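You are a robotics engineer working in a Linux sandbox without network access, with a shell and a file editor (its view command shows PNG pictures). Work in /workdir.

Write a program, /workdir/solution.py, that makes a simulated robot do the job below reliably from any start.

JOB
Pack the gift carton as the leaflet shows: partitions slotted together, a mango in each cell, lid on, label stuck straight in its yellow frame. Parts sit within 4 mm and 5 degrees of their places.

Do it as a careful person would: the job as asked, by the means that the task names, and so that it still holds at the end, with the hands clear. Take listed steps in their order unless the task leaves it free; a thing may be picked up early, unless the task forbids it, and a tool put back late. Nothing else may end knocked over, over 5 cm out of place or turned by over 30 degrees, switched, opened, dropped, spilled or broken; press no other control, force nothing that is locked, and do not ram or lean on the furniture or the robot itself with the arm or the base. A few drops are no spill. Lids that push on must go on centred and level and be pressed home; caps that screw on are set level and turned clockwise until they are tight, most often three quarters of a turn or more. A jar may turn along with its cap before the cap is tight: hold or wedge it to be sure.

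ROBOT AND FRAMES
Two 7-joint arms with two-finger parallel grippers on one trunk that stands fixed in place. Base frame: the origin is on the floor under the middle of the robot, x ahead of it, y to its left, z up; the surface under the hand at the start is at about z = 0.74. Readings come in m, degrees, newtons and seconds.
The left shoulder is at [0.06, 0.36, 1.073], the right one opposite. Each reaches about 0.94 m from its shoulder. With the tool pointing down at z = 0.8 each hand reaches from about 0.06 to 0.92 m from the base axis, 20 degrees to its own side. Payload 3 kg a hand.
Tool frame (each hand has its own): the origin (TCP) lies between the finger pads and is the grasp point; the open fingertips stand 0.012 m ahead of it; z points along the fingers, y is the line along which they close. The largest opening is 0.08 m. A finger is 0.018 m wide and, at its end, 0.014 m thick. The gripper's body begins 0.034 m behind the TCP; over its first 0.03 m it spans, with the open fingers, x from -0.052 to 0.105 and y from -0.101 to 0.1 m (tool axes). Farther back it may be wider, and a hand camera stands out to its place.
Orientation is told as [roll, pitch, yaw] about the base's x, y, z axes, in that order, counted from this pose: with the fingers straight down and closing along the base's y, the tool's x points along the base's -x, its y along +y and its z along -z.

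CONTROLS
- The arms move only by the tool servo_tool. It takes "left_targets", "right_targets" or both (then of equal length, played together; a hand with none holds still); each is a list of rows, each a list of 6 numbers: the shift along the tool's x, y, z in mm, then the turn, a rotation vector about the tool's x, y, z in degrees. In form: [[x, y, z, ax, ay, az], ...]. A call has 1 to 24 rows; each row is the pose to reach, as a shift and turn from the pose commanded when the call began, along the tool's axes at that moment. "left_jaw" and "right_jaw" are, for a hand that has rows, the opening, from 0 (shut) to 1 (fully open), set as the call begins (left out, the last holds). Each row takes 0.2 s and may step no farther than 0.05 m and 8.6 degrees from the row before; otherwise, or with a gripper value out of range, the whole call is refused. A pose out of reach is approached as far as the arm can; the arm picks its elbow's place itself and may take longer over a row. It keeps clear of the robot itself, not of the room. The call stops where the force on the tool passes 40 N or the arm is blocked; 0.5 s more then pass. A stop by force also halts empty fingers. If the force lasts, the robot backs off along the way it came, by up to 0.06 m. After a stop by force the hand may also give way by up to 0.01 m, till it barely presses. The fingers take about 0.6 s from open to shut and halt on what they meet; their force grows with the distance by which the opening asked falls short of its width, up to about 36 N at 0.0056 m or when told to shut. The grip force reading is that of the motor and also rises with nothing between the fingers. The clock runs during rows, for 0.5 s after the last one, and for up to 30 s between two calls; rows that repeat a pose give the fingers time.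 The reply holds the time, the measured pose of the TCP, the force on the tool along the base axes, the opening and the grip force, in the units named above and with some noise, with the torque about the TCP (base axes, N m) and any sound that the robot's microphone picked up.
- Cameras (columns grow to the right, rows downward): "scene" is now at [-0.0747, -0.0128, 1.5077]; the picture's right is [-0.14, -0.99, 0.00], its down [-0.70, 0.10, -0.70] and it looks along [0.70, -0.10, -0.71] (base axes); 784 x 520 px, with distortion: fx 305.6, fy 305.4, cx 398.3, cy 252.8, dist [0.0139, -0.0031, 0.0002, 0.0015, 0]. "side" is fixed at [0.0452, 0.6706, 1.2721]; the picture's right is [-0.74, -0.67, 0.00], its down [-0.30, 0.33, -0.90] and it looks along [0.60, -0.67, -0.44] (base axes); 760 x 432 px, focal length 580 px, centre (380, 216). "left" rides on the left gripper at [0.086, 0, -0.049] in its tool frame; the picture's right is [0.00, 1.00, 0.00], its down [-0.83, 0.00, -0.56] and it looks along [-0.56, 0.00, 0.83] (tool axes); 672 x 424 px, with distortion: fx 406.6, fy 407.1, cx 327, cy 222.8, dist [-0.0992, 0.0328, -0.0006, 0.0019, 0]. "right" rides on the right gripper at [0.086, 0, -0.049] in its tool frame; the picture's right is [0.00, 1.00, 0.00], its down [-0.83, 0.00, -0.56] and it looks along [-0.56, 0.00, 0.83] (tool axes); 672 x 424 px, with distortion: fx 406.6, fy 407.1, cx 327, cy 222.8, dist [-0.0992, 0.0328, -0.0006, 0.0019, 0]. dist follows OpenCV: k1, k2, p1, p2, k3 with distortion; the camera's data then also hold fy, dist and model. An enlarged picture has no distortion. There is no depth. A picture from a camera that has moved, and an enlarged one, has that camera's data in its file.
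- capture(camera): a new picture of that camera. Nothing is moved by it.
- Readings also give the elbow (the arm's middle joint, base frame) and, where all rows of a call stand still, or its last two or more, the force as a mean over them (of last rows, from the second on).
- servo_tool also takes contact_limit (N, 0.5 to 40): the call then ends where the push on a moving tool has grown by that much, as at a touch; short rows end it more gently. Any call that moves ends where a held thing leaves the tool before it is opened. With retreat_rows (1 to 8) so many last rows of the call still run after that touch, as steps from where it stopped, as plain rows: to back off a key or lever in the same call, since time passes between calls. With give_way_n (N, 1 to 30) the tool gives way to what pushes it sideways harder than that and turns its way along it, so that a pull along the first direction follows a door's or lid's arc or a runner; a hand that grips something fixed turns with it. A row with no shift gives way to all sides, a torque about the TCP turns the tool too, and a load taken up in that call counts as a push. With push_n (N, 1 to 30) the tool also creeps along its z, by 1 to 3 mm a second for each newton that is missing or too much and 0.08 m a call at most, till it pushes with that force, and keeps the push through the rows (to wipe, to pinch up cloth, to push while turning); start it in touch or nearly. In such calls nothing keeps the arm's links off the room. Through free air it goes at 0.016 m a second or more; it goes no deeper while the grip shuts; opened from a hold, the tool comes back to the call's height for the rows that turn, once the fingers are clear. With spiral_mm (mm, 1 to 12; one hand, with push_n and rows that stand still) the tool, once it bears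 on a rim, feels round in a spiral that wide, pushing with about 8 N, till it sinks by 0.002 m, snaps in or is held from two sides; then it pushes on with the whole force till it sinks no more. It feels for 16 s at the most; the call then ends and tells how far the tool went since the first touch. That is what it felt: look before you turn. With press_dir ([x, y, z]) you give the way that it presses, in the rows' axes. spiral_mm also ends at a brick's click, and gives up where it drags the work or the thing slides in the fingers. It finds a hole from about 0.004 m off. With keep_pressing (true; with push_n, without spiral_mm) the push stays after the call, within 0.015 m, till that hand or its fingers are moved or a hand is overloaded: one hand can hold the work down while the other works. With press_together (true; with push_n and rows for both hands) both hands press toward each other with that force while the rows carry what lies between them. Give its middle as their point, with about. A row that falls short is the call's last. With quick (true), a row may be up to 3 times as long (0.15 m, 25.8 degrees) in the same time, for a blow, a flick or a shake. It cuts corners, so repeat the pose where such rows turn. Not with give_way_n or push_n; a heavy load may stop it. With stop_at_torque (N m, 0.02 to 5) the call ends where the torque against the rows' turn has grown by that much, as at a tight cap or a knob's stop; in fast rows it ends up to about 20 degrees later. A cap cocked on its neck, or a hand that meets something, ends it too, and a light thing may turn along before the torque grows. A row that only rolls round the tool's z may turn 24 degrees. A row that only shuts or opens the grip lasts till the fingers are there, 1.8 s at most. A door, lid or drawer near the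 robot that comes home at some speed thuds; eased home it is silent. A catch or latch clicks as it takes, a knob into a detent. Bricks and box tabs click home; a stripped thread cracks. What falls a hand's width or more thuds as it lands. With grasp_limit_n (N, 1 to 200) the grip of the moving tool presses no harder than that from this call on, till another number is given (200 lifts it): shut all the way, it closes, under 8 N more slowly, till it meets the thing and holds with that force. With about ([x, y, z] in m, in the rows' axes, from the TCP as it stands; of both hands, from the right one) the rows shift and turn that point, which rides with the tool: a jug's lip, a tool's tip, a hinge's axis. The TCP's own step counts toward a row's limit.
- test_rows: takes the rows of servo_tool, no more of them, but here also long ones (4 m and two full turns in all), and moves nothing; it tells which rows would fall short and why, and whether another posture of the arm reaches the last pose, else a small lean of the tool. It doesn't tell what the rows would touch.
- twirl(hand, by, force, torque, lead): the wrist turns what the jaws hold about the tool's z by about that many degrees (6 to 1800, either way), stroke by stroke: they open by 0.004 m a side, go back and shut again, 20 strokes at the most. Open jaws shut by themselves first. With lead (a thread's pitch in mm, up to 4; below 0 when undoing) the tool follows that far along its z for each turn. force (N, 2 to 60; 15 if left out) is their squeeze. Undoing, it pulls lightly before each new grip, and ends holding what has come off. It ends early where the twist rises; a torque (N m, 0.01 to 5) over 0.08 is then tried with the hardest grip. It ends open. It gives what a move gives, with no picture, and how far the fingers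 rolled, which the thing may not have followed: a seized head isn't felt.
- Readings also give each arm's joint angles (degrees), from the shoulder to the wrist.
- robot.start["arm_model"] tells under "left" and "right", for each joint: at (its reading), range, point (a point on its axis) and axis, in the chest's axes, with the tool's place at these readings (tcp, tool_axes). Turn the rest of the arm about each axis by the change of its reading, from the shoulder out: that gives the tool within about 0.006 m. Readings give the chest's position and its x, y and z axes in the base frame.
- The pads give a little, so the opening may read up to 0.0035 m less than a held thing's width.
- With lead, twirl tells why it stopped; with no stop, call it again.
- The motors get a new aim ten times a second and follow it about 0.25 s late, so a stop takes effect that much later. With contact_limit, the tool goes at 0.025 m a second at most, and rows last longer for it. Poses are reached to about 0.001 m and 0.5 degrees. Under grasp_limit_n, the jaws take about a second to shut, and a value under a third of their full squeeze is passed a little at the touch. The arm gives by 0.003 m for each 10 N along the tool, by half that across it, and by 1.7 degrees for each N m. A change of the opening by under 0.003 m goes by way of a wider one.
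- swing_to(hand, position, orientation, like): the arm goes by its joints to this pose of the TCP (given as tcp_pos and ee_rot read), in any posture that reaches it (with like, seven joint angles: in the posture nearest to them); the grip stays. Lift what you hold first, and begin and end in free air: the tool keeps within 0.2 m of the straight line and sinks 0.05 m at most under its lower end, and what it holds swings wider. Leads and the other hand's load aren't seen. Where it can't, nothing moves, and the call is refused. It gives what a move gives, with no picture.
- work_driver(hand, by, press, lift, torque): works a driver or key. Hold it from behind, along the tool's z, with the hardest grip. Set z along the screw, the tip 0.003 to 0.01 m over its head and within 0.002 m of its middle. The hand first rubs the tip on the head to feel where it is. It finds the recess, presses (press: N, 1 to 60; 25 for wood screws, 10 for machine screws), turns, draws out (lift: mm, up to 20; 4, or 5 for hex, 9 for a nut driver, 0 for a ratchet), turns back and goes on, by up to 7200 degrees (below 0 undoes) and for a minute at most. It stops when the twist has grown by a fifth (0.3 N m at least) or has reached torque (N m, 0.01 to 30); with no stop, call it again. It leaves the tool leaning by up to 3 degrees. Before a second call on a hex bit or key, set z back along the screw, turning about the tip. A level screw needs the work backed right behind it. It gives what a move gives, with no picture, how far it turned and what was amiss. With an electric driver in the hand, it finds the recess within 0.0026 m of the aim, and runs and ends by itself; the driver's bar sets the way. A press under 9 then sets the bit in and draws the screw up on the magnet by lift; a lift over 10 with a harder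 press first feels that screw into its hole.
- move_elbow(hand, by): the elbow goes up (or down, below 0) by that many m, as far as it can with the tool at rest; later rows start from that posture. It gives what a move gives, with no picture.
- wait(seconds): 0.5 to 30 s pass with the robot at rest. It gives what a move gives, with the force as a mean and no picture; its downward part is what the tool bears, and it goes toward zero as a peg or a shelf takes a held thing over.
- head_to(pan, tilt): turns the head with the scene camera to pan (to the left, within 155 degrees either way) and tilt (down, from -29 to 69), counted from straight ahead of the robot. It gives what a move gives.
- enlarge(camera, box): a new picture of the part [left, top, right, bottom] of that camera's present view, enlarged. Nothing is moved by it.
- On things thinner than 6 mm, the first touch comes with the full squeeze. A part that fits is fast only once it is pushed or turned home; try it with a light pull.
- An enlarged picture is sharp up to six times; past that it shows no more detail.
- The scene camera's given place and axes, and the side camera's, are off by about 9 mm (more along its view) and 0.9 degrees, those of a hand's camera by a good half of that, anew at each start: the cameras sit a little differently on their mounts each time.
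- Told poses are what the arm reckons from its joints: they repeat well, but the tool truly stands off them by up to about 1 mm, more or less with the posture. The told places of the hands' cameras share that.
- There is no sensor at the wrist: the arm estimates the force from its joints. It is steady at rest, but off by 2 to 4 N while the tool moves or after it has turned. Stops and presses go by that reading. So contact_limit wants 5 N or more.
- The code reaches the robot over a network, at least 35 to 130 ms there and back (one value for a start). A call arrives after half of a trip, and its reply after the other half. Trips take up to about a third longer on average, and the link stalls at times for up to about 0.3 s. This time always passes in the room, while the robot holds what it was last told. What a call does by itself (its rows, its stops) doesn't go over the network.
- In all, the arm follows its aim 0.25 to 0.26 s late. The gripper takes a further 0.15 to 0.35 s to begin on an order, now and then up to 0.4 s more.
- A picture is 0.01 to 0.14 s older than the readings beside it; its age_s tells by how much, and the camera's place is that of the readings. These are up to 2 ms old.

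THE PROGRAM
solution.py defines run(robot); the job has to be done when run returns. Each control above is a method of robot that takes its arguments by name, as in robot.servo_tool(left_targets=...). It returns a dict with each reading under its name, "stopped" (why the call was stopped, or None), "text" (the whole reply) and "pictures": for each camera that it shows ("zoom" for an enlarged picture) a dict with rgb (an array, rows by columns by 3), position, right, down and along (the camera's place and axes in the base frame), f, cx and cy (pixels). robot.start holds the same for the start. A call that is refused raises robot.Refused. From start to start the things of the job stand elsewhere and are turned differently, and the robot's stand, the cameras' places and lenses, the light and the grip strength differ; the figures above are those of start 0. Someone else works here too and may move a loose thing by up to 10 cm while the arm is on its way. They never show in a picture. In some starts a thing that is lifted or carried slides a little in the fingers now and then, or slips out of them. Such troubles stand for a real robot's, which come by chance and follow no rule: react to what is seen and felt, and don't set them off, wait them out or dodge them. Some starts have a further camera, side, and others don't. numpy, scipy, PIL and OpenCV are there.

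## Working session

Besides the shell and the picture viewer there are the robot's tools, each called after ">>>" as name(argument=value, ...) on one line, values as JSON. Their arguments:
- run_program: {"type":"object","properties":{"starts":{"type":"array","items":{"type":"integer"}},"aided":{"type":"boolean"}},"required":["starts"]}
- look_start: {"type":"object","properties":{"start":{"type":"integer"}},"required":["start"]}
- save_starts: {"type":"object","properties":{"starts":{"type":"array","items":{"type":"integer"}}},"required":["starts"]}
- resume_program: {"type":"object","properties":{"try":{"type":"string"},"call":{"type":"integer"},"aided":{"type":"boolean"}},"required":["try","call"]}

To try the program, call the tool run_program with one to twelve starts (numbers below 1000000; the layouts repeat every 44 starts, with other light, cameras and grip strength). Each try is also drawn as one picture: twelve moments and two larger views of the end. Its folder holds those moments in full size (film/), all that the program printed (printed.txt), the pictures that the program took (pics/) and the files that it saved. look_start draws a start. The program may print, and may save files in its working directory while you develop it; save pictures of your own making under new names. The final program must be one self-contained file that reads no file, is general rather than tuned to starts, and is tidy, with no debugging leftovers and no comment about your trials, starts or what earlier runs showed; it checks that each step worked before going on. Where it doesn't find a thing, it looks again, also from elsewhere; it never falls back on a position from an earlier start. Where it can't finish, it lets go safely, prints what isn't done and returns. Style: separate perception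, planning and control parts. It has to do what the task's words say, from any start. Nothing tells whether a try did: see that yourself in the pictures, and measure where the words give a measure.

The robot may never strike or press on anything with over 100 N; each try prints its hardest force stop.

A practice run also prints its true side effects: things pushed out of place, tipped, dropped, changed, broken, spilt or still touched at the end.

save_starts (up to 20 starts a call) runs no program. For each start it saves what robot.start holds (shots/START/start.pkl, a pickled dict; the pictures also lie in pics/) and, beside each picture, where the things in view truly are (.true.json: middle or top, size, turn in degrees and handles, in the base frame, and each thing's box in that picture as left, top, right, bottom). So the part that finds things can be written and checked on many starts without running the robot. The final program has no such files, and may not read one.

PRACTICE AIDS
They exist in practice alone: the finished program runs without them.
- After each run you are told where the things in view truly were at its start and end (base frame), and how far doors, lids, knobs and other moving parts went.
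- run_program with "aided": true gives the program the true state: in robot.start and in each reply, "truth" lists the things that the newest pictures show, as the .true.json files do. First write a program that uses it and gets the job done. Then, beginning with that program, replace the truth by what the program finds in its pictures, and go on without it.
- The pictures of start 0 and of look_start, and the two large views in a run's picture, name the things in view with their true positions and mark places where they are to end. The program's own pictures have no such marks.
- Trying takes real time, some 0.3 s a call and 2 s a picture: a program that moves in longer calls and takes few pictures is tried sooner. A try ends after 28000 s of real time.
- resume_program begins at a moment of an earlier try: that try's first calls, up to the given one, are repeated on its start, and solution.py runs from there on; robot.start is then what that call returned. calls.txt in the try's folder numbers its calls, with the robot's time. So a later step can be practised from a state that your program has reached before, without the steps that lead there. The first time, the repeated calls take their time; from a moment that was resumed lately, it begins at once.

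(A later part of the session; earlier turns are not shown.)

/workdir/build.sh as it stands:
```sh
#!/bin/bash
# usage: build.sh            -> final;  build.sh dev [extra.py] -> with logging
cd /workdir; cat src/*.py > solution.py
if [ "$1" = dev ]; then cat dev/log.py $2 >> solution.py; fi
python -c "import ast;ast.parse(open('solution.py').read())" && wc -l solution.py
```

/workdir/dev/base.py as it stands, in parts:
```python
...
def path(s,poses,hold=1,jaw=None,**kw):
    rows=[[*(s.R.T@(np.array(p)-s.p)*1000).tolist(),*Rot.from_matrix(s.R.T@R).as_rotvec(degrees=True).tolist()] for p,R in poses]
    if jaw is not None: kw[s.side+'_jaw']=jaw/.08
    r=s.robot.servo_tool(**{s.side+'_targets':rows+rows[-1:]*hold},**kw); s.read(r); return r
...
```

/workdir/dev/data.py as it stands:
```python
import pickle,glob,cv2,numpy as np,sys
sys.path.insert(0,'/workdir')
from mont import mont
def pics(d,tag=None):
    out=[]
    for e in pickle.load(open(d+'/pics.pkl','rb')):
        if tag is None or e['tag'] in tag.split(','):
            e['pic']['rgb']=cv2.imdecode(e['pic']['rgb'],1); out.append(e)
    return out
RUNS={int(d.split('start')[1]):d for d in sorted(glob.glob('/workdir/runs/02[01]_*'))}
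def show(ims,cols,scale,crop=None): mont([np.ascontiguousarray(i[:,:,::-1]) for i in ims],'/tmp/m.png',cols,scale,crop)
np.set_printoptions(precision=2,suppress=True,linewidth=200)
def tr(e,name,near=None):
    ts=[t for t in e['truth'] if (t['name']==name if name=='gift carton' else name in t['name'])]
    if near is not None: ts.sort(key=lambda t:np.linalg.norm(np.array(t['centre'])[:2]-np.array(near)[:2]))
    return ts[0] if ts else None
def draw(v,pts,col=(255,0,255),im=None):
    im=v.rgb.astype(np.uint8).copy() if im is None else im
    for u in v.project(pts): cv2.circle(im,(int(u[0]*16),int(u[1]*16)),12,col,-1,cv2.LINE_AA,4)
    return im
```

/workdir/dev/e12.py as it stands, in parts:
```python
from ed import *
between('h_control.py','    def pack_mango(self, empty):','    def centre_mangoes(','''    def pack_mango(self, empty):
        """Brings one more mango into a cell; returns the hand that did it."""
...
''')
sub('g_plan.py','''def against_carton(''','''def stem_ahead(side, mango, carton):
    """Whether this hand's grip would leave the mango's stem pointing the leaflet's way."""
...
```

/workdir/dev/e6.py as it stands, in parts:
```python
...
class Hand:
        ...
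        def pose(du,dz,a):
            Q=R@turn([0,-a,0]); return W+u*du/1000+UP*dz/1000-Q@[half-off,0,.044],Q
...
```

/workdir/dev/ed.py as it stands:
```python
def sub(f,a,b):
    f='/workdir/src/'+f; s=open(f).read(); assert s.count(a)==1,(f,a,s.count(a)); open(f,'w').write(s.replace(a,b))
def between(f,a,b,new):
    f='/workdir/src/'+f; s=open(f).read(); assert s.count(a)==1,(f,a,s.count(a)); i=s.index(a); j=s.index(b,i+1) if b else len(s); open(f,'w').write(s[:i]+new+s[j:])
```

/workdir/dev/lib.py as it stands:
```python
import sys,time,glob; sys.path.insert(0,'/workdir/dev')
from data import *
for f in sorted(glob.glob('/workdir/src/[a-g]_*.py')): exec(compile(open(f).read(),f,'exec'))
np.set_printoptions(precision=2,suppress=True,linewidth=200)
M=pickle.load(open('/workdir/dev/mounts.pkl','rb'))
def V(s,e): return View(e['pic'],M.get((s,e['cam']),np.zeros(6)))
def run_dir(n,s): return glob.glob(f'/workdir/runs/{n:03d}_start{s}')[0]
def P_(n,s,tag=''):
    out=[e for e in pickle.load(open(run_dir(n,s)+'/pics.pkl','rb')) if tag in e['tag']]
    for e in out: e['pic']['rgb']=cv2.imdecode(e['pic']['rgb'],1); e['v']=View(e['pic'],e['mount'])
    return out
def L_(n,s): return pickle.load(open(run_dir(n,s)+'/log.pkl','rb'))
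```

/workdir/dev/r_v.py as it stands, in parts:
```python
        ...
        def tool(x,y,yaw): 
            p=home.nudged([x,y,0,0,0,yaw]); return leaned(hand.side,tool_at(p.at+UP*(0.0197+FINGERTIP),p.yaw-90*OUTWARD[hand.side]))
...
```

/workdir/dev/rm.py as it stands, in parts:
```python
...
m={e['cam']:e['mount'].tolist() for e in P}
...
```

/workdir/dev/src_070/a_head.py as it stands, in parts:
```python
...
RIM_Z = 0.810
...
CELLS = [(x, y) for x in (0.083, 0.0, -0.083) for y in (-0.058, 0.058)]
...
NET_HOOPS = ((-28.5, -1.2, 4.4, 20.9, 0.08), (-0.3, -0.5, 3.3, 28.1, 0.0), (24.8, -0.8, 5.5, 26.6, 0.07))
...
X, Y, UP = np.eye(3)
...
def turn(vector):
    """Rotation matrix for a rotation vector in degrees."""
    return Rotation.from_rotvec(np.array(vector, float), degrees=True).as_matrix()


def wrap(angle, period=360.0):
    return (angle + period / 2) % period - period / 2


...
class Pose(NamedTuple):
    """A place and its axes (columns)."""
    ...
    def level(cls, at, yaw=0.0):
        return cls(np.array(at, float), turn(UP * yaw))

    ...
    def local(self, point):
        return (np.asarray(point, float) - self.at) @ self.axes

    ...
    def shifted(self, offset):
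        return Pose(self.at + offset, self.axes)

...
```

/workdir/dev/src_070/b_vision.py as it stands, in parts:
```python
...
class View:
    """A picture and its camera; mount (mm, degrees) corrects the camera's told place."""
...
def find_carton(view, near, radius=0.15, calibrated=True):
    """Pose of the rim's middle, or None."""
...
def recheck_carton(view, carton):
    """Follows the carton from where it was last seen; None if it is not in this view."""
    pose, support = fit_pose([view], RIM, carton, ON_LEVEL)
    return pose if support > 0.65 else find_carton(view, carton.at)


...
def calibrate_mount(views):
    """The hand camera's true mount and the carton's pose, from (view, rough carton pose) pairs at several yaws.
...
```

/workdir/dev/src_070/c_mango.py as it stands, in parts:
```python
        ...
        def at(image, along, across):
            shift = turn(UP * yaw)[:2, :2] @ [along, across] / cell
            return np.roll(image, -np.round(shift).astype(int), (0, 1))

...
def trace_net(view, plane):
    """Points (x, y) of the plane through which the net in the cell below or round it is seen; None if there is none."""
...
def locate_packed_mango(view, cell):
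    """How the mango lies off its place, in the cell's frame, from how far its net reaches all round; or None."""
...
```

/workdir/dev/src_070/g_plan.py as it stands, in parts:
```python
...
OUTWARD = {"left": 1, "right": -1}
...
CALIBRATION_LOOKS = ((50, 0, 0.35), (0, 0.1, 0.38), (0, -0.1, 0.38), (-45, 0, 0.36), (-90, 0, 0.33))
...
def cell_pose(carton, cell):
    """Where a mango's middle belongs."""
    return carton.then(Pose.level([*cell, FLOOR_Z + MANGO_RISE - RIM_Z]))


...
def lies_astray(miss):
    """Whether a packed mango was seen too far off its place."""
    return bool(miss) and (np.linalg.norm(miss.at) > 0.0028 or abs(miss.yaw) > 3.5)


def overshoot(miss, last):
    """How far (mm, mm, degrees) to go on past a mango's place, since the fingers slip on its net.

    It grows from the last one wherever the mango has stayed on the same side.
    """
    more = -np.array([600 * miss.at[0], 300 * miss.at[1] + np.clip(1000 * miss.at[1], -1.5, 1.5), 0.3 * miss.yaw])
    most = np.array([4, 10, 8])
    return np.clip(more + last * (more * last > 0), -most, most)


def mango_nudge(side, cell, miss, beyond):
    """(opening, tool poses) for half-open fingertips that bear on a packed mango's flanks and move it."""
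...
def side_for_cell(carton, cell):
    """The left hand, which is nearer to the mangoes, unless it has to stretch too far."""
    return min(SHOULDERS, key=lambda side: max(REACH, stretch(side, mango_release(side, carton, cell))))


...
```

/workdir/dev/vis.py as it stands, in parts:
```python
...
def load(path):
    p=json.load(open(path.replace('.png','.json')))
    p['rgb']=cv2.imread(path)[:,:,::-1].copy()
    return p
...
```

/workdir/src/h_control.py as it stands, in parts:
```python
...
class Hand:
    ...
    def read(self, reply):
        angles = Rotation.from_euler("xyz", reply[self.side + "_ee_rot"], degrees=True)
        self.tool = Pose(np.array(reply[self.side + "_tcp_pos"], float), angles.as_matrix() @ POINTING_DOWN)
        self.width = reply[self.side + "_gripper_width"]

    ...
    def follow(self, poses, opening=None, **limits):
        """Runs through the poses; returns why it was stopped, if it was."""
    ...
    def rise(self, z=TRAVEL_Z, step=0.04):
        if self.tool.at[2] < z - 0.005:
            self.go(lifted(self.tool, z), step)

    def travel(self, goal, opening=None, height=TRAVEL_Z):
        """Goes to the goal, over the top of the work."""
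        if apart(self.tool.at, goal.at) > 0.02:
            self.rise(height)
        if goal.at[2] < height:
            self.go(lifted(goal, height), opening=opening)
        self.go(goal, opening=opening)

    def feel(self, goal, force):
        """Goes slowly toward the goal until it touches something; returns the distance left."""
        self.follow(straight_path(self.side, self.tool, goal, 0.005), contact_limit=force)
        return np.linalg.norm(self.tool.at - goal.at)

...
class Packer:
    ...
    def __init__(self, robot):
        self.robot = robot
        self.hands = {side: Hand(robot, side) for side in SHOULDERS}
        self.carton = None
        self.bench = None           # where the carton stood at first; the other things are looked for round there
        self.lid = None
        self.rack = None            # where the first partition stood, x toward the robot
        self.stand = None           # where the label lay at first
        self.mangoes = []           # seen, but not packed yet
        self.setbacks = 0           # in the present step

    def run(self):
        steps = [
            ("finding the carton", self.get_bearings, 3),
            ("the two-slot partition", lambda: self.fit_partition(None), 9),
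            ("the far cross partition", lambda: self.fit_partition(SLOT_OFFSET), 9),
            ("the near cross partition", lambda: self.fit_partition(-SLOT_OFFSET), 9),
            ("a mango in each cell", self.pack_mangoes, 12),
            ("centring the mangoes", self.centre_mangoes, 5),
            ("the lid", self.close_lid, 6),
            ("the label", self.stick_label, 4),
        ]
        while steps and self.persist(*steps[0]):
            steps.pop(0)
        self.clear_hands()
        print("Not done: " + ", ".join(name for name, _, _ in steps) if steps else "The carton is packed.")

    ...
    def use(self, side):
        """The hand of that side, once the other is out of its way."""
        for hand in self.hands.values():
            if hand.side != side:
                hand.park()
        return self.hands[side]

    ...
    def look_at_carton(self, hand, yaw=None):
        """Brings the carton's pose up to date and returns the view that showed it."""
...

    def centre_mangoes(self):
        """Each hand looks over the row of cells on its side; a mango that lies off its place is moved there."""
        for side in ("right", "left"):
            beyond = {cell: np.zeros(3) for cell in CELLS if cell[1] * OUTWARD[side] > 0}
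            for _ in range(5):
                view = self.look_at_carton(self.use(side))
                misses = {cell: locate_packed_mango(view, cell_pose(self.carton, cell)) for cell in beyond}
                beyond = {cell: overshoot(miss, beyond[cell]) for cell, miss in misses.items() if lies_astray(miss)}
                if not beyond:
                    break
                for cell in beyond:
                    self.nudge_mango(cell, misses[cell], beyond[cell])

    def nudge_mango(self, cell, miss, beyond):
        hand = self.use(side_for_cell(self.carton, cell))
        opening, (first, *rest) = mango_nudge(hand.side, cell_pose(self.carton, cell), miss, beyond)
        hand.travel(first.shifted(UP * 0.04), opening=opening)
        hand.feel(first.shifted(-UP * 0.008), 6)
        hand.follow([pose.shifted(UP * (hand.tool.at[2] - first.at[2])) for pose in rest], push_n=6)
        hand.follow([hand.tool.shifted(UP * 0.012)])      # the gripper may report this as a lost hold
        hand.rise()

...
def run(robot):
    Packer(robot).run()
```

View /tmp/m.png

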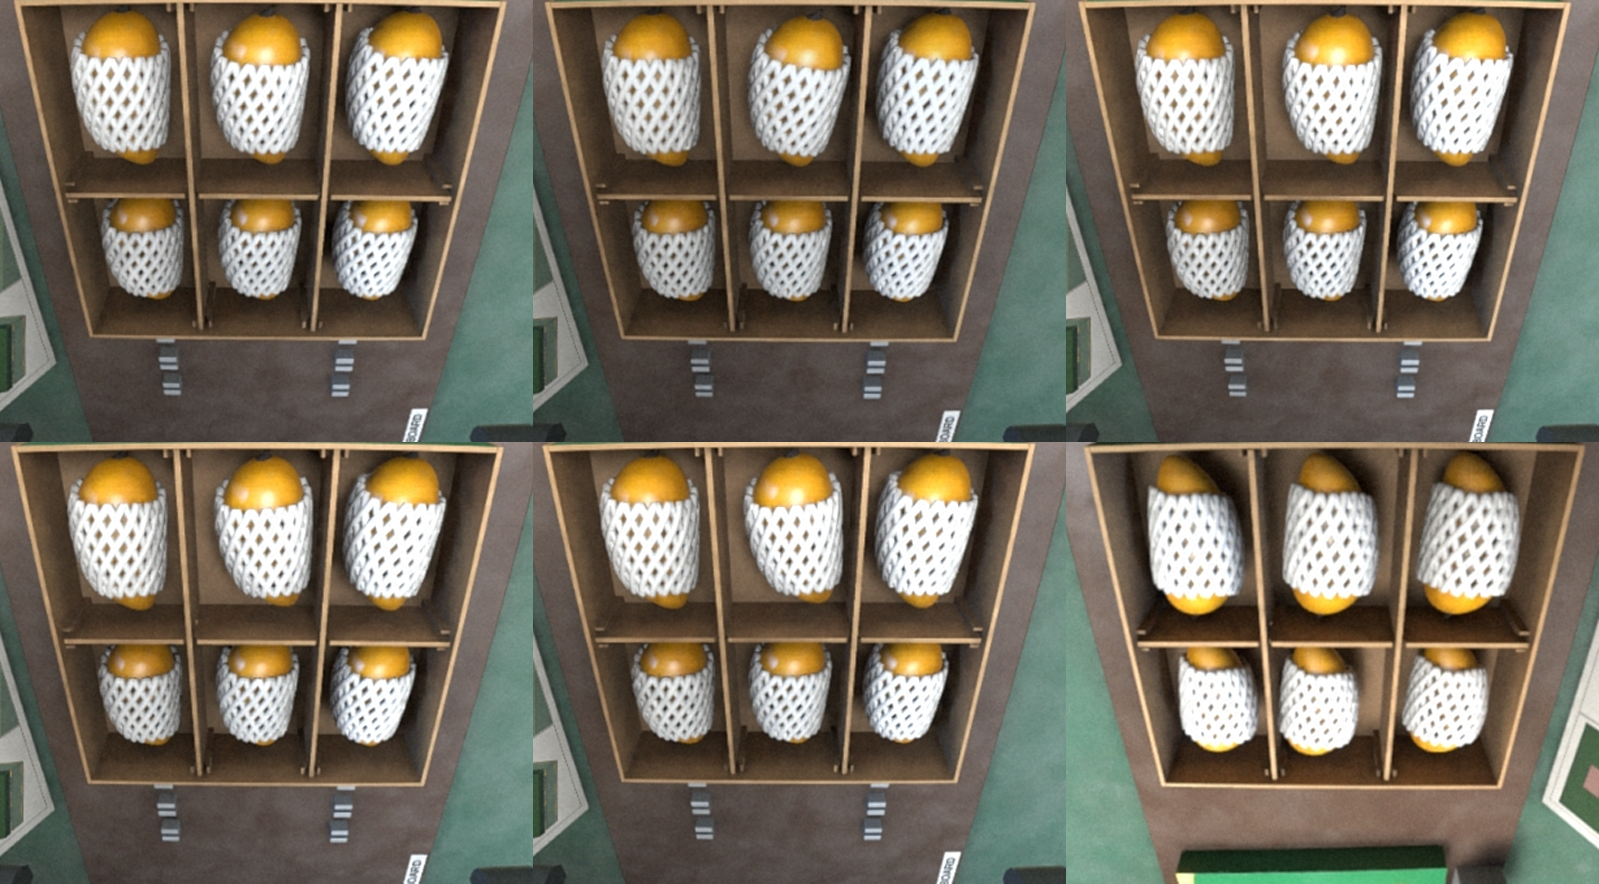

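```bash
cd /workdir/dev; cat rm.py; cat >> lib.py <<'E'
def clean_pics(n,s):
    import json,os
    from PIL import Image
    out=[]
    for f in sorted(glob.glob(run_dir(n,s)+'/pics/*.png')):
        k,cam=os.path.basename(f)[:-4].split('_')
        if int(k): out.append((int(k),cam,dict(json.load(open(f[:-4]+'.json')),rgb=np.array(Image.open(f).convert('RGB')))))
    return out
def clean_mounts(C):
    c=find_carton(View(C[0][2]),np.array([0.63,0,RIM_Z]),0.2,calibrated=False); m={}
    for side in ('right','left'):
        vs=[View(p) for k,cam,p in C[1:] if cam==side][:len(CALIBRATION_LOOKS)]
        vs=[(v,find_carton(v,c.at,0.05,calibrated=False)) for v in vs]
        m[side],c=calibrate_mount([x for x in vs if x[1]])
    return m,c
E
python - <<'E'
from lib import *
C=clean_pics(70,212); m,c=clean_mounts(C); print(m,c.at)
pickle.dump((m,c.at,c.yaw),open('/tmp/m212.pkl','wb'))
for k,cam,p in C:
    if k in (274,288,301,314,327):
        v=View(p,m[cam]); c=recheck_carton(v,c)
        print(k,c.at*1000,[ (lambda q: q and np.round([*q.at[:2]*1000,q.yaw],1))(locate_packed_mango(v,cell_pose(c,cell))) for cell in CELLS if cell[1]<0], side_for_cell(c,(0,-.058)))
E
```

```text
# python rm.py RUN START body.py : state of a dev run at centre_mangoes
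from lib import *
import subprocess
n,s=int(sys.argv[1]),int(sys.argv[2]); P=P_(n,s)
m={e['cam']:e['mount'].tolist() for e in P}
e=[e for e in P if 'centre_mangoes' in e['tag']][0]; c=Pose(*e['carton'])
open('/tmp/x.py','w').write(f"""
def _restore(packer):
    for k,v in {m}.items(): packer.hands[k].mount=np.array(v)
    packer.carton=packer.bench=Pose.level({c.at.tolist()},{c.yaw})
def _true(packer):
    T=[r for t,r in packer.robot.log if 'truth' in r][-1]['truth']; t=[t for t in T if t['name']=='two-slot partition'][0]; c=Pose.level(t['centre'],wrap(t['yaw'],180)); out={{}}
    for t in T:
        if 'mango' in t['name']:
            p=c.local(t['centre'])[:2]; cell=min(CELLS,key=lambda k:np.hypot(*(p-k))); out[cell]=np.r_[(p-cell)*1000,wrap(t['yaw']-c.yaw+90,180),t['tilt']].round().astype(int)
    return out
"""+open(sys.argv[3]).read())
print(e['call'],[ (e['call']) for e in P if 'centre' in e['tag']])
subprocess.run(['/workdir/build.sh','dev','/tmp/x.py'])
{'right': array([ 2.11, -0.1 ,  3.39,  0.4 , -0.31, -0.32]), 'left': array([-0.03, -2.74,  6.82,  0.42, -0.39, -0.36])} [0.65 0.04 0.81]
274 [643.63  41.92 810.  ] [array([-0.7,  0.4,  0.4]), array([-0.3,  2.8,  0.7]), array([ 1.7, -0.4, -2.3])] left
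288 [643.63  41.83 810.  ] [array([-0.4,  0.7,  0.1]), array([-2.9,  2.2, -7.4]), array([ 2. , -0.5, -2.8])] left
301 [642.96  41.97 810.  ] [array([-0.2,  0.7,  0.4]), array([-5.2,  2.2,  1.7]), array([ 2.2, -1. , -2.4])] left
314 [642.96  41.7  810.  ] [array([-0.5,  0.6,  0.8]), array([-6.3,  1.8,  8.6]), array([ 2.5, -1. , -2.2])] left
327 [643.2   41.72 810.  ] [array([-0.5,  0.3,  0.4]), array([-5.3,  1.1,  9.6]), array([ 2.2, -0.8, -2.4])] left
```

```bash
cd /workdir/dev; cat > rc.py <<'E'
# python rc.py RUN START body.py : state of a clean run (mounts from its pictures)
from lib import *
import subprocess,os
n,s=int(sys.argv[1]),int(sys.argv[2]); f=f'/tmp/m{s}.pkl'
if not os.path.exists(f):
    m,c=clean_mounts(clean_pics(n,s)); pickle.dump((m,c.at,c.yaw),open(f,'wb'))
m,at,yaw=pickle.load(open(f,'rb')); m={k:v.tolist() for k,v in m.items()}
open('/tmp/x.py','w').write(f"""
_A=dict({','.join(sys.argv[4:])})
def _restore(packer):
    for k,v in {m}.items(): packer.hands[k].mount=np.array(v)
    packer.carton=packer.bench=Pose.level({at.tolist()},{yaw})
def _true(packer):
    T=[r for t,r in packer.robot.log if 'truth' in r][-1]['truth']; t=[t for t in T if t['name']=='two-slot partition'][0]; c=Pose.level(t['centre'],wrap(t['yaw'],180)); out={{}}
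    for t in T:
        if 'mango' in t['name']:
            p=c.local(t['centre'])[:2]; cell=min(CELLS,key=lambda k:np.hypot(*(p-k))); out[cell]=np.r_[(p-cell)*1000,wrap(t['yaw']-c.yaw+90,180),t['tilt']].round().astype(int)
    return out
"""+open(sys.argv[3]).read())
subprocess.run(['/workdir/build.sh','dev','/tmp/x.py'])
E
cat > r_n1.py <<'E'
def _main(packer):
    _restore(packer); cell=(0.0,-0.058); beyond=np.zeros(3)
    def say(hand,tag):
        r=[r for t,r in packer.robot.log if 'left_tcp_pos' in r][-1]
        print('  ',tag,(cell_pose(packer.carton,cell).local(hand.tool.at)*1000).round(1),np.round(r[hand.side+'_ft_force']),_true(packer).get(cell))
    for k in range(3):
        view=packer.look_at_carton(packer.use('right')); miss=locate_packed_mango(view,cell_pose(packer.carton,cell))
        print(np.round([*miss.at[:2]*1000,miss.yaw],1),_true(packer).get(cell))
        if not lies_astray(miss): break
        beyond=overshoot(miss,beyond)
        hand = packer.use(side_for_cell(packer.carton, cell))
        opening, (first, *rest) = mango_nudge(hand.side, cell_pose(packer.carton, cell), miss, beyond)
        print('  ',opening,beyond.round(1),round(first.tilt),(cell_pose(packer.carton,cell).local(first.at)*1000).round(1))
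        hand.travel(first.shifted(UP * 0.04), opening=opening)
        hand.feel(first.shifted(-UP * 0.008), 6); say(hand,'touch')
        hand.follow([pose.shifted(UP * (hand.tool.at[2] - first.at[2])) for pose in rest], push_n=6); say(hand,'moved')
        hand.follow([hand.tool.shifted(UP * 0.012)]); say(hand,'up')
        hand.rise(); say(hand,'risen')
E
python rc.py 70 212 r_n1.py
```

```text
2113 solution.py
```

>>> resume_program(try="070_start212", call=261, aided=true)

```text
start 212: the program ran to its end; ended at 452 s after 14 calls; force stops 0; side effects: none; picture: runs/071_start212/film.png
truly, at the start (base frame, m): two-slot partition middle [0.645, 0.205, 0.774], turned 0.0 degrees; one-slot partition middle [0.645, 0.24, 0.774], turned 0.0 degrees; one-slot partition middle [0.645, 0.275, 0.774], turned 0.0 degrees; gift mango middle [0.535, 0.345, 0.773], turned 2.0 degrees; gift mango middle [0.536, 0.444, 0.773], turned 175.0 degrees; gift mango middle [0.65, 0.352, 0.772], turned -4.0 degrees; gift mango middle [0.653, 0.435, 0.773], turned 1.0 degrees; gift mango middle [0.771, 0.354, 0.773], turned -178.0 degrees; gift mango middle [0.77, 0.435, 0.773], turned -4.0 degrees; carton lid middle [0.631, -0.346, 0.774], turned -87.0 degrees; class label middle [0.797, -0.26, 0.808], turned -90.0 degrees; gift carton middle [0.645, 0.04, 0.779], turned -90.0 degrees; gift carton board middle [0.645, 0.04, 0.774], turned -90.0 degrees; folded orange t-shirt middle [0.644, 0.657, 0.769], turned -89.0 degrees; folded orange t-shirt middle [0.638, 0.663, 0.75], turned -91.0 degrees; gift carton leaflet middle [0.937, 0.051, 0.873], turned -90.0 degrees
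truly, at the end (base frame, m): two-slot partition middle [0.643, 0.041, 0.778], turned 0.0 degrees; one-slot partition middle [0.685, 0.041, 0.778], turned -90.0 degrees; one-slot partition middle [0.602, 0.042, 0.778], turned -90.0 degrees; gift mango middle [0.727, -0.016, 0.777], turned -91.0 degrees; gift mango middle [0.727, 0.1, 0.777], turned -91.0 degrees; gift mango middle [0.643, -0.018, 0.776], turned -88.0 degrees; gift mango middle [0.644, 0.099, 0.777], turned -91.0 degrees; gift mango middle [0.561, 0.099, 0.777], turned -91.0 degrees; gift mango middle [0.562, -0.016, 0.777], turned -92.0 degrees; carton lid middle [0.631, -0.346, 0.774], turned -87.0 degrees; class label middle [0.797, -0.26, 0.808], turned -90.0 degrees; gift carton middle [0.644, 0.041, 0.779], turned -90.0 degrees; gift carton board middle [0.645, 0.04, 0.774], turned -90.0 degrees; gift carton leaflet middle [0.937, 0.051, 0.873], turned -90.0 degrees; folded orange t-shirt middle [0.644, 0.657, 0.769], turned -89.0 degrees; folded orange t-shirt middle [0.638, 0.663, 0.75], turned -91.0 degrees
[-5.2  2.5  1.2] [-4  1  2  7]
   0.03561039611432855 [ 3.1 -2.2 -0.3] 0 [-5.2  2.5 33. ]
   touch [-3.8  1.  32.4] [ 0. -1. -1.] [-4  1  2  7]
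   moved [ 3.6 -2.3 30.8] [-1.  1.  6.] [ 2 -2  3  7]
   up [ 3.6 -1.8 38.5] [-1. -2. -0.] [ 0 -1  2  7]
   risen [  3.2  -2.1 168.9] [ 0. -2.  1.] [ 0 -1  2  7]
[-1.7 -0.2  1.9] [ 0 -1  2  7]
```

```bash
cd /workdir/dev; cat > r_n2.py <<'E'
def _main(packer):
    _restore(packer); rng=np.random.default_rng(_A['seed']); row=[c for c in CELLS if c[1]<0]
    N=packer.nudge_mango
    def nudge(cell,miss,beyond):
        t=_true(packer).get(cell); N(cell,miss,beyond)
        print('  ',row.index(cell),np.round([*miss.at[:2]*1000,miss.yaw]).astype(int),t,'aim',beyond.round().astype(int),'->',_true(packer).get(cell))
    for k in range(_A['n']):
        view=packer.look_at_carton(packer.use('right'))
        for cell in row:
            miss=locate_packed_mango(view,cell_pose(packer.carton,cell))
            N(cell,miss,np.array([rng.choice([-10,10]),rng.uniform(-6,6),rng.uniform(-15,15)]))
        print('disturbed',*[_true(packer).get(c) for c in row])
        beyond = {cell: np.zeros(3) for cell in row}
        for _ in range(6):
            view = packer.look_at_carton(packer.use('right'))
            misses = {cell: locate_packed_mango(view, cell_pose(packer.carton, cell)) for cell in beyond}
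            beyond = {cell: overshoot(miss, beyond[cell]) for cell, miss in misses.items() if lies_astray(miss)}
            if not beyond: break
            for cell in beyond: nudge(cell, misses[cell], beyond[cell])
E
python rc.py 70 212 r_n2.py seed=1 n=5
```

```text
2114 solution.py
```

>>> resume_program(try="070_start212", call=261, aided=true)

```text
start 212: the program ran to its end; ended at 1082 s after 334 calls; force stops 0; side effects: none; picture: runs/072_start212/film.png
truly, at the start (base frame, m): two-slot partition middle [0.645, 0.205, 0.774], turned 0.0 degrees; one-slot partition middle [0.645, 0.24, 0.774], turned 0.0 degrees; one-slot partition middle [0.645, 0.275, 0.774], turned 0.0 degrees; gift mango middle [0.535, 0.345, 0.773], turned 2.0 degrees; gift mango middle [0.536, 0.444, 0.773], turned 175.0 degrees; gift mango middle [0.65, 0.352, 0.772], turned -4.0 degrees; gift mango middle [0.653, 0.435, 0.773], turned 1.0 degrees; gift mango middle [0.771, 0.354, 0.773], turned -178.0 degrees; gift mango middle [0.77, 0.435, 0.773], turned -4.0 degrees; carton lid middle [0.631, -0.346, 0.774], turned -87.0 degrees; class label middle [0.797, -0.26, 0.808], turned -90.0 degrees; gift carton middle [0.645, 0.04, 0.779], turned -90.0 degrees; gift carton board middle [0.645, 0.04, 0.774], turned -90.0 degrees; folded orange t-shirt middle [0.644, 0.657, 0.769], turned -89.0 degrees; folded orange t-shirt middle [0.638, 0.663, 0.75], turned -91.0 degrees; gift carton leaflet middle [0.937, 0.051, 0.873], turned -90.0 degrees
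truly, at the end (base frame, m): two-slot partition middle [0.64, 0.044, 0.778], turned -1.0 degrees; one-slot partition middle [0.681, 0.043, 0.778], turned -91.0 degrees; one-slot partition middle [0.598, 0.046, 0.778], turned -91.0 degrees; gift mango middle [0.721, -0.016, 0.777], turned -93.0 degrees; gift mango middle [0.724, 0.102, 0.777], turned -92.0 degrees; gift mango middle [0.635, -0.014, 0.777], turned -93.0 degrees; gift mango middle [0.64, 0.103, 0.777], turned -92.0 degrees; gift mango middle [0.558, 0.104, 0.777], turned -92.0 degrees; gift mango middle [0.553, -0.011, 0.777], turned -91.0 degrees; carton lid middle [0.631, -0.346, 0.774], turned -87.0 degrees; class label middle [0.797, -0.26, 0.808], turned -90.0 degrees; gift carton middle [0.639, 0.045, 0.779], turned -91.0 degrees; gift carton board middle [0.645, 0.04, 0.774], turned -90.0 degrees; folded orange t-shirt middle [0.644, 0.657, 0.769], turned -89.0 degrees; gift carton leaflet middle [0.937, 0.051, 0.873], turned -90.0 degrees; folded orange t-shirt middle [0.638, 0.663, 0.75], turned -91.0 degrees
disturbed [-9  2 -5 16] [ 4  4 -2  7] [ 5  4 -3 16]
   0 [-7  4 -3] [-9  2 -5 16] aim [ 4 -3  1] -> [ 0 -2  0 16]
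   1 [ 5  6 -1] [ 5  4 -2  7] aim [-3 -3  0] -> [-4  0 -9 16]
   2 [ 7  4 -3] [ 6  4 -3 16] aim [-4 -3  1] -> [-4 -2 -3 16]
   1 [-3  0 -9] [-4  0 -9 16] aim [ 2 -4  3] -> [-2 -3  1 16]
   2 [-2 -2 -3] [-4 -2 -3 16] aim [1 2 2] -> [-2  2 -1 16]
disturbed [ -8  -3 -10  16] [ 5  0 -3 16] [ 5  5 -3 16]
   0 [-6 -2 -9] [ -8  -3 -10  16] aim [4 2 3] -> [-7 -3 -6 16]
   1 [ 5  1 -2] [ 5  0 -3 16] aim [-3 -1  1] -> [-6  0 -2 16]
   2 [ 7  4 -3] [ 5  5 -3 16] aim [-4 -3  1] -> [-4 -1 -3 16]
   0 [-6 -2 -3] [-7 -4 -6 16] aim [4 4 4] -> [ 0  1 -1 16]
   1 [-5  1 -1] [-6  0 -2 16] aim [ 3 -2  1] -> [-4 -1  1 16]
disturbed [-6 -1 -5 16] [-7 -2 -6 16] [-7 -1 -1 16]
   0 [-6 -1 -3] [-6 -1 -5 16] aim [3 1 1] -> [ 0  0 -2 16]
   1 [-7 -3 -5] [-7 -2 -6 16] aim [4 2 2] -> [-1  1 -1 16]
   2 [-5 -2 -2] [-7 -2 -1 16] aim [3 2 1] -> [-1  4 -2 16]
disturbed [ 4  3 10 16] [-8  0 -8 16] [ 3 -2 13 16]
   0 [ 3  3 11] [ 4  3 10 16] aim [-2 -2 -3] -> [-1 -3 -4 16]
   1 [-6  0 -9] [-7  0 -8 16] aim [4 0 3] -> [-8 -1 -2 16]
   2 [ 5 -2 11] [ 4 -2 13 16] aim [-3  2 -3] -> [-5 -1  9 16]
   1 [-6  0 -2] [-8 -1 -2 16] aim [4 0 3] -> [ 0 -2  1 16]
   2 [-3 -1  8] [-5 -1  9 16] aim [ 2  3 -6] -> [-3  0  0 16]
disturbed [-9 -3  0 16] [ 6  1  2 16] [ 5 -4  1 16]
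   0 [-8 -2  0] [-9 -3  0 16] aim [4 2 0] -> [-9 -2 -1 16]
   1 [6 2 2] [ 5  2  2 16] aim [-4 -2  0] -> [-4  0 -2 16]
   2 [ 7 -5  0] [ 4 -3  1 16] aim [-4  3  0] -> [-6  3  2 16]
   0 [-7 -2  0] [-10  -2  -1  16] aim [4 4 0] -> [-5  0 -4 16]
   2 [-3  2  0] [-5  2  2 16] aim [ 2 -2  0] -> [-3  1  0 16]
   0 [-4  1 -2] [-5  1 -4 16] aim [ 4 -2  1] -> [-1 -1 -2 16]
```

```bash
cd /workdir/dev; cat > t50.py <<'E'
from lib import *
from multiprocessing import Pool
def true(T):
    t=[t for t in T if t['name']=='two-slot partition'][0]; c=Pose.level(t['centre'],wrap(t['yaw'],180)); out={}
    for t in T:
        if 'mango' in t['name']:
            p=c.local(t['centre'])[:2]; cell=min(CELLS,key=lambda k:np.hypot(*(p-k))); out[cell]=np.r_[(p-cell)*1000,wrap(t['yaw']-c.yaw+90,180),t['tilt']]
    return out,c
def one(a):
    n,s=a; R=[]; seen=set()
    for e in P_(n,s):
        if not ('centre' in e['tag'] or n==72): continue
        c=recheck_carton(e['v'],Pose(*e['carton']))
        if not c: continue
        T,tc=true(e['truth'])
        for cell in CELLS:
            if cell[1]*OUTWARD[e['cam']]>0 and cell in T:
                key=(cell,*np.round(T[cell]/2))
                if key in seen: continue
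                seen.add(key)
                q=locate_packed_mango(e['v'],cell_pose(c,cell))
                if q: R.append([s,*cell,*(np.r_[q.at[:2]*1000,q.yaw]-T[cell][:3]),*T[cell],*((c.at-tc.at)[:2]*1000)])
    return R
A=[(65,int(d.split('start')[1])) for d in sorted(glob.glob('/workdir/runs/065_*'))]+[(72,212)]
with Pool(8) as p: R=np.array(sum(p.map(one,A),[]))
np.save('/tmp/R.npy',R)
for cell in CELLS:
    k=(R[:,1]==cell[0])&(R[:,2]==cell[1])&(R[:,0]!=212); print(cell,k.sum(),R[k,3:6].mean(0),R[k,3:6].std(0))
for s in np.unique(R[:,0]):
    for y in (-1,1):
        k=(R[:,0]==s)&(R[:,2]*y>0)
        if k.any(): print(int(s),y,k.sum(),R[k,3:6].mean(0),R[k,3:6].std(0),'carton',R[k,10:].mean(0))
E
timeout 500 python t50.py
```

```text
(0.083, -0.058) 20 [-0.6   0.2   1.73] [0.65 0.71 1.42]
(0.083, 0.058) 14 [-1.08  0.45 -0.3 ] [0.73 0.64 0.64]
(0.0, -0.058) 14 [ 0.24  0.28 -0.56] [0.47 0.98 0.76]
(0.0, 0.058) 17 [-0.34  0.66  0.41] [0.67 0.47 0.44]
(-0.083, -0.058) 14 [ 0.68 -0.16 -1.18] [0.55 0.71 0.65]
(-0.083, 0.058) 17 [ 0.42 -0.04  0.74] [0.58 0.81 0.82]
154 -1 5 [0.05 0.44 0.27] [0.78 0.41 1.64] carton [-1.22 -1.33]
154 1 3 [-0.62  0.72  0.63] [0.92 0.55 0.21] carton [ 0.6  -0.31]
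163 -1 4 [-0.69  0.53  1.  ] [0.51 0.23 1.81] carton [-0.04 -0.34]
163 1 3 [-0.32  0.26  0.01] [1.02 0.27 0.71] carton [0.53 0.83]
165 -1 5 [-0.22  0.63  1.07] [0.81 0.58 2.5 ] carton [1.59 0.08]
165 1 4 [-1.17  0.71  0.53] [1.08 0.36 0.68] carton [-0.16  0.26]
168 -1 4 [ 0.14  0.29 -0.81] [0.57 0.77 0.88] carton [0.82 1.05]
168 1 3 [0.15 0.03 0.52] [0.56 0.47 0.9 ] carton [-0.17  0.18]
169 -1 3 [-0.36  1.2   0.2 ] [0.63 0.46 0.83] carton [-2.36 -0.81]
169 1 3 [ 0.69  0.86 -0.21] [0.55 0.21 0.85] carton [-1.56  0.25]
171 -1 4 [ 0.37 -0.23  0.27] [0.51 0.47 0.41] carton [0.04 0.54]
171 1 4 [-0.01  0.29  0.83] [0.74 0.73 0.67] carton [-0.1  -0.05]
177 -1 7 [ 0.21 -0.56  0.25] [0.97 0.43 1.93] carton [-0.02  0.08]
177 1 5 [0.17 0.07 0.17] [0.36 0.62 0.86] carton [0.02 1.52]
178 -1 3 [ 0.65 -0.72 -0.97] [0.15 0.03 0.33] carton [0.54 0.3 ]
178 1 4 [-0.23  0.   -0.28] [0.55 0.36 0.72] carton [0.06 1.29]
179 -1 3 [ 0.13 -0.76 -1.  ] [0.07 0.06 0.79] carton [0.94 0.37]
179 1 5 [-0.23 -0.68  0.73] [0.5  0.68 0.73] carton [0.13 0.09]
180 -1 4 [-0.26  0.09  0.94] [0.46 0.4  1.96] carton [-0.02 -0.13]
180 1 4 [-0.45  0.5   0.38] [0.51 0.59 0.45] carton [0.27 0.07]
181 -1 3 [0.11 1.34 0.56] [0.72 0.93 1.06] carton [ 0.81 -1.47]
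181 1 7 [-0.96  1.07  0.26] [0.79 0.52 0.71] carton [-0.77 -1.26]
182 -1 3 [ 0.16 -0.57 -0.02] [1.28 0.45 1.1 ] carton [1.02 0.54]
182 1 3 [0.32 0.25 0.14] [0.94 0.43 0.61] carton [-0.79  1.92]
212 -1 41 [1.06 0.18 0.23] [1.04 1.01 1.09] carton [-1.35 -0.17]
```

```bash
cd /workdir/dev; grep -n "NET_HOOPS =" -B2 -A4 ../src/a_head.py; cat > t51.py <<'E'
from lib import *
from multiprocessing import Pool
exec(open('t50.py').read().split('def one')[0].split('Pool\n')[1])
def one(a):
    n,s=a; R=[]; seen=set()
    for e in P_(n,s):
        if not ('centre' in e['tag'] or n==72): continue
        c=recheck_carton(e['v'],Pose(*e['carton']))
        if not c: continue
        T,tc=true(e['truth'])
        for cell in CELLS:
            if cell[1]*OUTWARD[e['cam']]>0 and cell in T:
                key=(cell,*np.round(T[cell]/2))
                if key in seen: continue
                seen.add(key); cp=cell_pose(c,cell); plane=cp.shifted(UP*.008); net=trace_net(e['v'],plane)
                if net is None: continue
                ways = np.array([turn(UP * angle)[:2, 0] for angle in range(0, 360, 10)]).T
                R.append(dict(n=n,s=s,cell=cell,seen=(net@ways).max(0),eye=plane.local(e['v'].camera.at),true=T[cell]))
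    return R
A=[(n,int(d.split('start')[1])) for n in (61,65) for d in sorted(glob.glob(f'/workdir/runs/{n:03d}_*'))]+[(72,212)]
with Pool(8) as p: R=sum(p.map(one,A),[])
pickle.dump(R,open('/tmp/R.pkl','wb')); print(len(R))
E
python t51.py; cat > t52.py <<'E'
from lib import *
from multiprocessing import Pool
R=pickle.load(open('/tmp/R.pkl','rb')); ways=np.array([turn(UP*a)[:2,0] for a in range(0,360,10)]).T
an=np.linspace(0,math.pi,19)
def hoops(H): return np.array([[x+sl*r*math.cos(a),y+r*math.cos(a),z+r*math.sin(a)] for x,y,z,r,sl in H for a in an])/1000
def fit(r,h,stem):
    eye=r['eye']
    def m(g):
        s=h@turn(UP*(g[2]+stem)).T+[g[0]/1000,g[1]/1000,-.008]-eye
        return 1000*(((eye-s*eye[2]/s[:,2:])[:,:2]@ways).max(0)-r['seen'])+g[3]
    return least_squares(m,np.zeros(4),loss='soft_l1',f_scale=.7)
H0=np.array(NET_HOOPS,float); h=hoops(H0)
for r in R: f={st:fit(r,h,st).cost for st in (90,-90)}; r['stem']=min(f,key=f.get); r['cost']=f[r['stem']]
st=np.median([r['stem'] for r in R]); R=[r for r in R if r['stem']==st and r['cost']<60]; print(len(R),st)
def errs(p):
    h=hoops(p.reshape(H0.shape)); F=[fit(r,h,st) for r in R]
    return np.array([[*(f.x[:3]-r['true'][:3]),f.cost] for f,r in zip(F,R)])
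w=np.array([.4 if r['n']==72 else 1 for r in R])[:,None]*[1,1,.8]
scale=np.tile([1,1,1.5,1,.04],len(H0)); p=H0.ravel().copy()
def rep(E):
    print('cost',E[:,3].mean(),E[:,3].max(),'rms',np.sqrt((E[:,:3]**2).mean(0)))
    for cell in CELLS:
        k=np.array([r['cell']==cell and r['n']!=72 for r in R]); print(cell,k.sum(),E[k,:3].mean(0),E[k,:3].std(0))
for it in range(2):
    with Pool(8) as pool: Es=pool.map(errs,[p]+[p+np.eye(len(p))[i]*scale*.5 for i in range(len(p))])
    if not it: rep(Es[0])
    res=lambda E:np.r_[(E[:,:3]*w).ravel(),.25*np.sqrt(E[:,3])]
    J=np.array([(res(E)-res(Es[0]))/.5 for E in Es[1:]]).T
    lam=2.5; d=np.linalg.solve(J.T@J+lam**2*np.eye(len(p)),-J.T@res(Es[0])-lam**2*(p-H0.ravel())/scale); p=p+d*scale
p=p.reshape(H0.shape); p[:,:4]=p[:,:4].round(1); p[:,4]=p[:,4].round(2); rep(errs(p.ravel())); print(H0); print([tuple(x) for x in p.tolist()])
E
time python t52.py
```

```text
40-OUTLINE_RISE = 0.0035           # of its outline over its middle, seen askew from above
41-# Hoops that span its net, x toward the stem: middle (x, y, z in mm), radius (mm) and slant
42:NET_HOOPS = ((-28.5, -1.2, 4.4, 20.9, 0.08), (-0.3, -0.5, 3.3, 28.1, 0.0), (24.8, -0.8, 5.5, 26.6, 0.07))
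43-
44-LID_SIZE = (0.261, 0.246)       # x runs from the frame to the handle, y along the handle
45-LID_DEPTH = 0.029
46-CLOSED_Z = 0.813                # the lid's top when it is home
246
232 -90.0
cost 7.787608972094168 15.575939757888237 rms [1.01 0.89 1.22]
(0.083, -0.058) 39 [-0.48  0.18  1.52] [0.61 0.77 1.29]
(0.083, 0.058) 31 [-1.02  0.57 -0.05] [0.69 0.59 0.81]
(0.0, -0.058) 29 [ 0.29  0.5  -0.43] [0.62 0.94 0.93]
(0.0, 0.058) 33 [-0.22  0.5   0.31] [0.67 0.61 0.44]
(-0.083, -0.058) 29 [ 0.73 -0.27 -1.04] [0.67 0.76 0.64]
(-0.083, 0.058) 30 [ 0.43 -0.15  0.76] [0.67 0.83 0.73]
cost 8.534477952489405 18.769574691931414 rms [0.93 0.84 0.97]
(0.083, -0.058) 39 [-0.32  0.12  0.6 ] [0.59 0.77 1.1 ]
(0.083, 0.058) 31 [-0.82  0.01 -0.56] [0.67 0.59 0.85]
(0.0, -0.058) 29 [ 0.3   0.48 -0.79] [0.62 0.93 0.83]
(0.0, 0.058) 33 [-0.13  0.01 -0.22] [0.67 0.6  0.44]
(-0.083, -0.058) 29 [ 0.59 -0.17 -0.62] [0.66 0.74 0.68]
(-0.083, 0.058) 30 [ 0.27 -0.55  0.66] [0.65 0.83 0.79]
[[-28.5   -1.2    4.4   20.9    0.08]
 [ -0.3   -0.5    3.3   28.1    0.  ]
 [ 24.8   -0.8    5.5   26.6    0.07]]
[(-28.3, -0.9, 3.0, 21.7, 0.08), (-0.1, -0.5, 3.2, 27.6, 0.0), (24.1, -0.7, 4.9, 27.1, 0.05)]
real	0m37.597s
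user	1m6.408s
sys	0m0.295s
```

```bash
cd /workdir/dev; python - <<'E'
from ed import *
sub('a_head.py','((-28.5, -1.2, 4.4, 20.9, 0.08), (-0.3, -0.5, 3.3, 28.1, 0.0), (24.8, -0.8, 5.5, 26.6, 0.07))','((-28.3, -0.9, 3.0, 21.7, 0.08), (-0.1, -0.5, 3.2, 27.6, 0.0), (24.1, -0.7, 4.9, 27.1, 0.05))')
sub('g_plan.py','[600 * miss.at[0], 300','[450 * miss.at[0], 300')
sub('g_plan.py','most = np.array([4, 10, 8])','most = np.array([7, 10, 8])')
between('h_control.py','    def centre_mangoes(self):','    def nudge_mango','''    def centre_mangoes(self):
        self.astray = [cell for side in ("right", "left") for cell in self.centre_row(side)]

    def centre_row(self, side):
        """Looks over the cells on that side and moves mangoes to their places; returns the cells where that failed."""
        beyond = {cell: np.zeros(3) for cell in CELLS if cell[1] * OUTWARD[side] > 0}
        for rounds_left in reversed(range(10)):
            view = self.look_at_carton(self.use(side))
            misses = {cell: locate_packed_mango(view, cell_pose(self.carton, cell)) for cell in beyond}
            beyond = {cell: overshoot(miss, beyond[cell]) for cell, miss in misses.items() if lies_astray(miss)}
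            if not beyond or not rounds_left:
                return list(beyond)
            for cell in beyond:
                self.nudge_mango(cell, misses[cell], beyond[cell])

''')
sub('h_control.py','''        self.setbacks = 0           # in''','''        self.astray = []            # cells whose mangoes could not be centred
        self.setbacks = 0           # in''')
sub('h_control.py','''        print("Not done: " + ", ".join(name for name, _, _ in steps) if steps else "The carton is packed.")''','''        undone = [f"centring the mango in cell {cell}" for cell in self.astray] + [name for name, _, _ in steps]
        print("Not done: " + ", ".join(undone) if undone else "The carton is packed.")''')
E
cat > r_n3.py <<'E'
def _main(packer):
    _restore(packer); rng=np.random.default_rng(_A['seed']); row=[c for c in CELLS if c[1]<0]
    N=packer.nudge_mango
    def nudge(cell,miss,beyond):
        N(cell,miss,beyond)
        print('  ',row.index(cell),np.round([*miss.at[:2]*1000,miss.yaw]).astype(int),'aim',beyond.round().astype(int),'->',_true(packer).get(cell)[:3])
    packer.nudge_mango=nudge
    for k in range(_A['n']):
        view=packer.look_at_carton(packer.use('right'))
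        for cell in row:
            miss=locate_packed_mango(view,cell_pose(packer.carton,cell))
            N(cell,miss,np.array([rng.choice([-10,-10,10]),rng.uniform(-6,6),rng.uniform(-15,15)]))
        print('disturbed',*[_true(packer).get(c)[:3] for c in row])
        print(packer.centre_row('right'),'END',*[_true(packer).get(c)[:3] for c in row])
E
python rc.py 70 212 r_n3.py seed=2 n=4
```

```text
2113 solution.py
```

>>> resume_program(try="070_start212", call=261, aided=true)

```text
start 212: the program ran to its end; ended at 995 s after 284 calls; force stops 0; side effects: none; picture: runs/073_start212/film.png
truly, at the start (base frame, m): two-slot partition middle [0.645, 0.205, 0.774], turned 0.0 degrees; one-slot partition middle [0.645, 0.24, 0.774], turned 0.0 degrees; one-slot partition middle [0.645, 0.275, 0.774], turned 0.0 degrees; gift mango middle [0.535, 0.345, 0.773], turned 2.0 degrees; gift mango middle [0.536, 0.444, 0.773], turned 175.0 degrees; gift mango middle [0.65, 0.352, 0.772], turned -4.0 degrees; gift mango middle [0.653, 0.435, 0.773], turned 1.0 degrees; gift mango middle [0.771, 0.354, 0.773], turned -178.0 degrees; gift mango middle [0.77, 0.435, 0.773], turned -4.0 degrees; carton lid middle [0.631, -0.346, 0.774], turned -87.0 degrees; class label middle [0.797, -0.26, 0.808], turned -90.0 degrees; gift carton middle [0.645, 0.04, 0.779], turned -90.0 degrees; gift carton board middle [0.645, 0.04, 0.774], turned -90.0 degrees; folded orange t-shirt middle [0.644, 0.657, 0.769], turned -89.0 degrees; folded orange t-shirt middle [0.638, 0.663, 0.75], turned -91.0 degrees; gift carton leaflet middle [0.937, 0.051, 0.873], turned -90.0 degrees
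truly, at the end (base frame, m): two-slot partition middle [0.635, 0.042, 0.778], turned -2.0 degrees; one-slot partition middle [0.676, 0.04, 0.778], turned -92.0 degrees; one-slot partition middle [0.593, 0.043, 0.778], turned -92.0 degrees; gift mango middle [0.714, -0.019, 0.777], turned -91.0 degrees; gift mango middle [0.72, 0.098, 0.777], turned -92.0 degrees; gift mango middle [0.631, -0.015, 0.777], turned -89.0 degrees; gift mango middle [0.636, 0.1, 0.777], turned -93.0 degrees; gift mango middle [0.554, 0.103, 0.777], turned -93.0 degrees; gift mango middle [0.548, -0.012, 0.777], turned -90.0 degrees; carton lid middle [0.631, -0.346, 0.774], turned -87.0 degrees; class label middle [0.797, -0.26, 0.808], turned -90.0 degrees; gift carton middle [0.635, 0.042, 0.779], turned -92.0 degrees; gift carton board middle [0.645, 0.04, 0.774], turned -90.0 degrees; folded orange t-shirt middle [0.644, 0.657, 0.769], turned -89.0 degrees; gift carton leaflet middle [0.937, 0.051, 0.873], turned -90.0 degrees; folded orange t-shirt middle [0.638, 0.663, 0.75], turned -91.0 degrees
disturbed [ 4 -2  6] [-7  0  1] [ 3  1 -9]
   0 [ 4 -1  6] aim [-2  2 -2] -> [-2  1  4]
   1 [-6  2  0] aim [ 3 -2  0] -> [-7  0  1]
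   2 [ 5  0 -9] aim [-2  1  3] -> [-2  0 -1]
   0 [-1  1  5] aim [ 1 -1 -3] -> [ 1  1 -6]
   1 [-6  1  2] aim [ 5 -4 -1] -> [ 0 -3  1]
   0 [ 0  1 -6] aim [ 0 -3  2] -> [ 0  0 -3]
[] END [ 0  0 -3] [ 0 -3  1] [-1  0 -1]
disturbed [ 5 -2  1] [-7 -6 -3] [-8  2 -2]
   0 [ 4 -2  2] aim [-2  2 -1] -> [0 0 1]
   1 [-7 -5 -3] aim [3 3 1] -> [-1  0  0]
   2 [-7  2 -2] aim [ 3 -2  1] -> [-1 -1  1]
[] END [0 0 1] [-1  0  0] [-1 -1  1]
disturbed [-6  6  4] [ -6   0 -10] [-6  0 11]
   0 [-7  5  4] aim [ 3 -3 -1] -> [-7  5  5]
   1 [ -6  -1 -11] aim [3 2 3] -> [-1  2  0]
   2 [-6  0  9] aim [ 3  0 -3] -> [-7  0 11]
   0 [-6  4  4] aim [ 6 -6 -3] -> [ 3 -2 -3]
   2 [-6  0  9] aim [ 6  1 -6] -> [ 1  1 -1]
   0 [ 2 -3 -3] aim [-1  2  1] -> [-3  2  1]
   0 [-3  1  1] aim [ 2 -1  0] -> [-2  2 -3]
[] END [-2  2 -3] [-1  2  0] [ 0  1 -1]
disturbed [-7  4 -6] [ 6 -1  8] [  7   0 -12]
   0 [-7  4 -4] aim [ 3 -3  1] -> [-3  0  1]
   1 [ 5 -1  8] aim [-2  2 -2] -> [-2  1  3]
   2 [  8  -2 -12] aim [-3  2  4] -> [-3  4 -1]
   2 [-2  3 -2] aim [ 1 -2  4] -> [-2  1  2]
[] END [-2  0  1] [-2  1  3] [-2  1  2]
```

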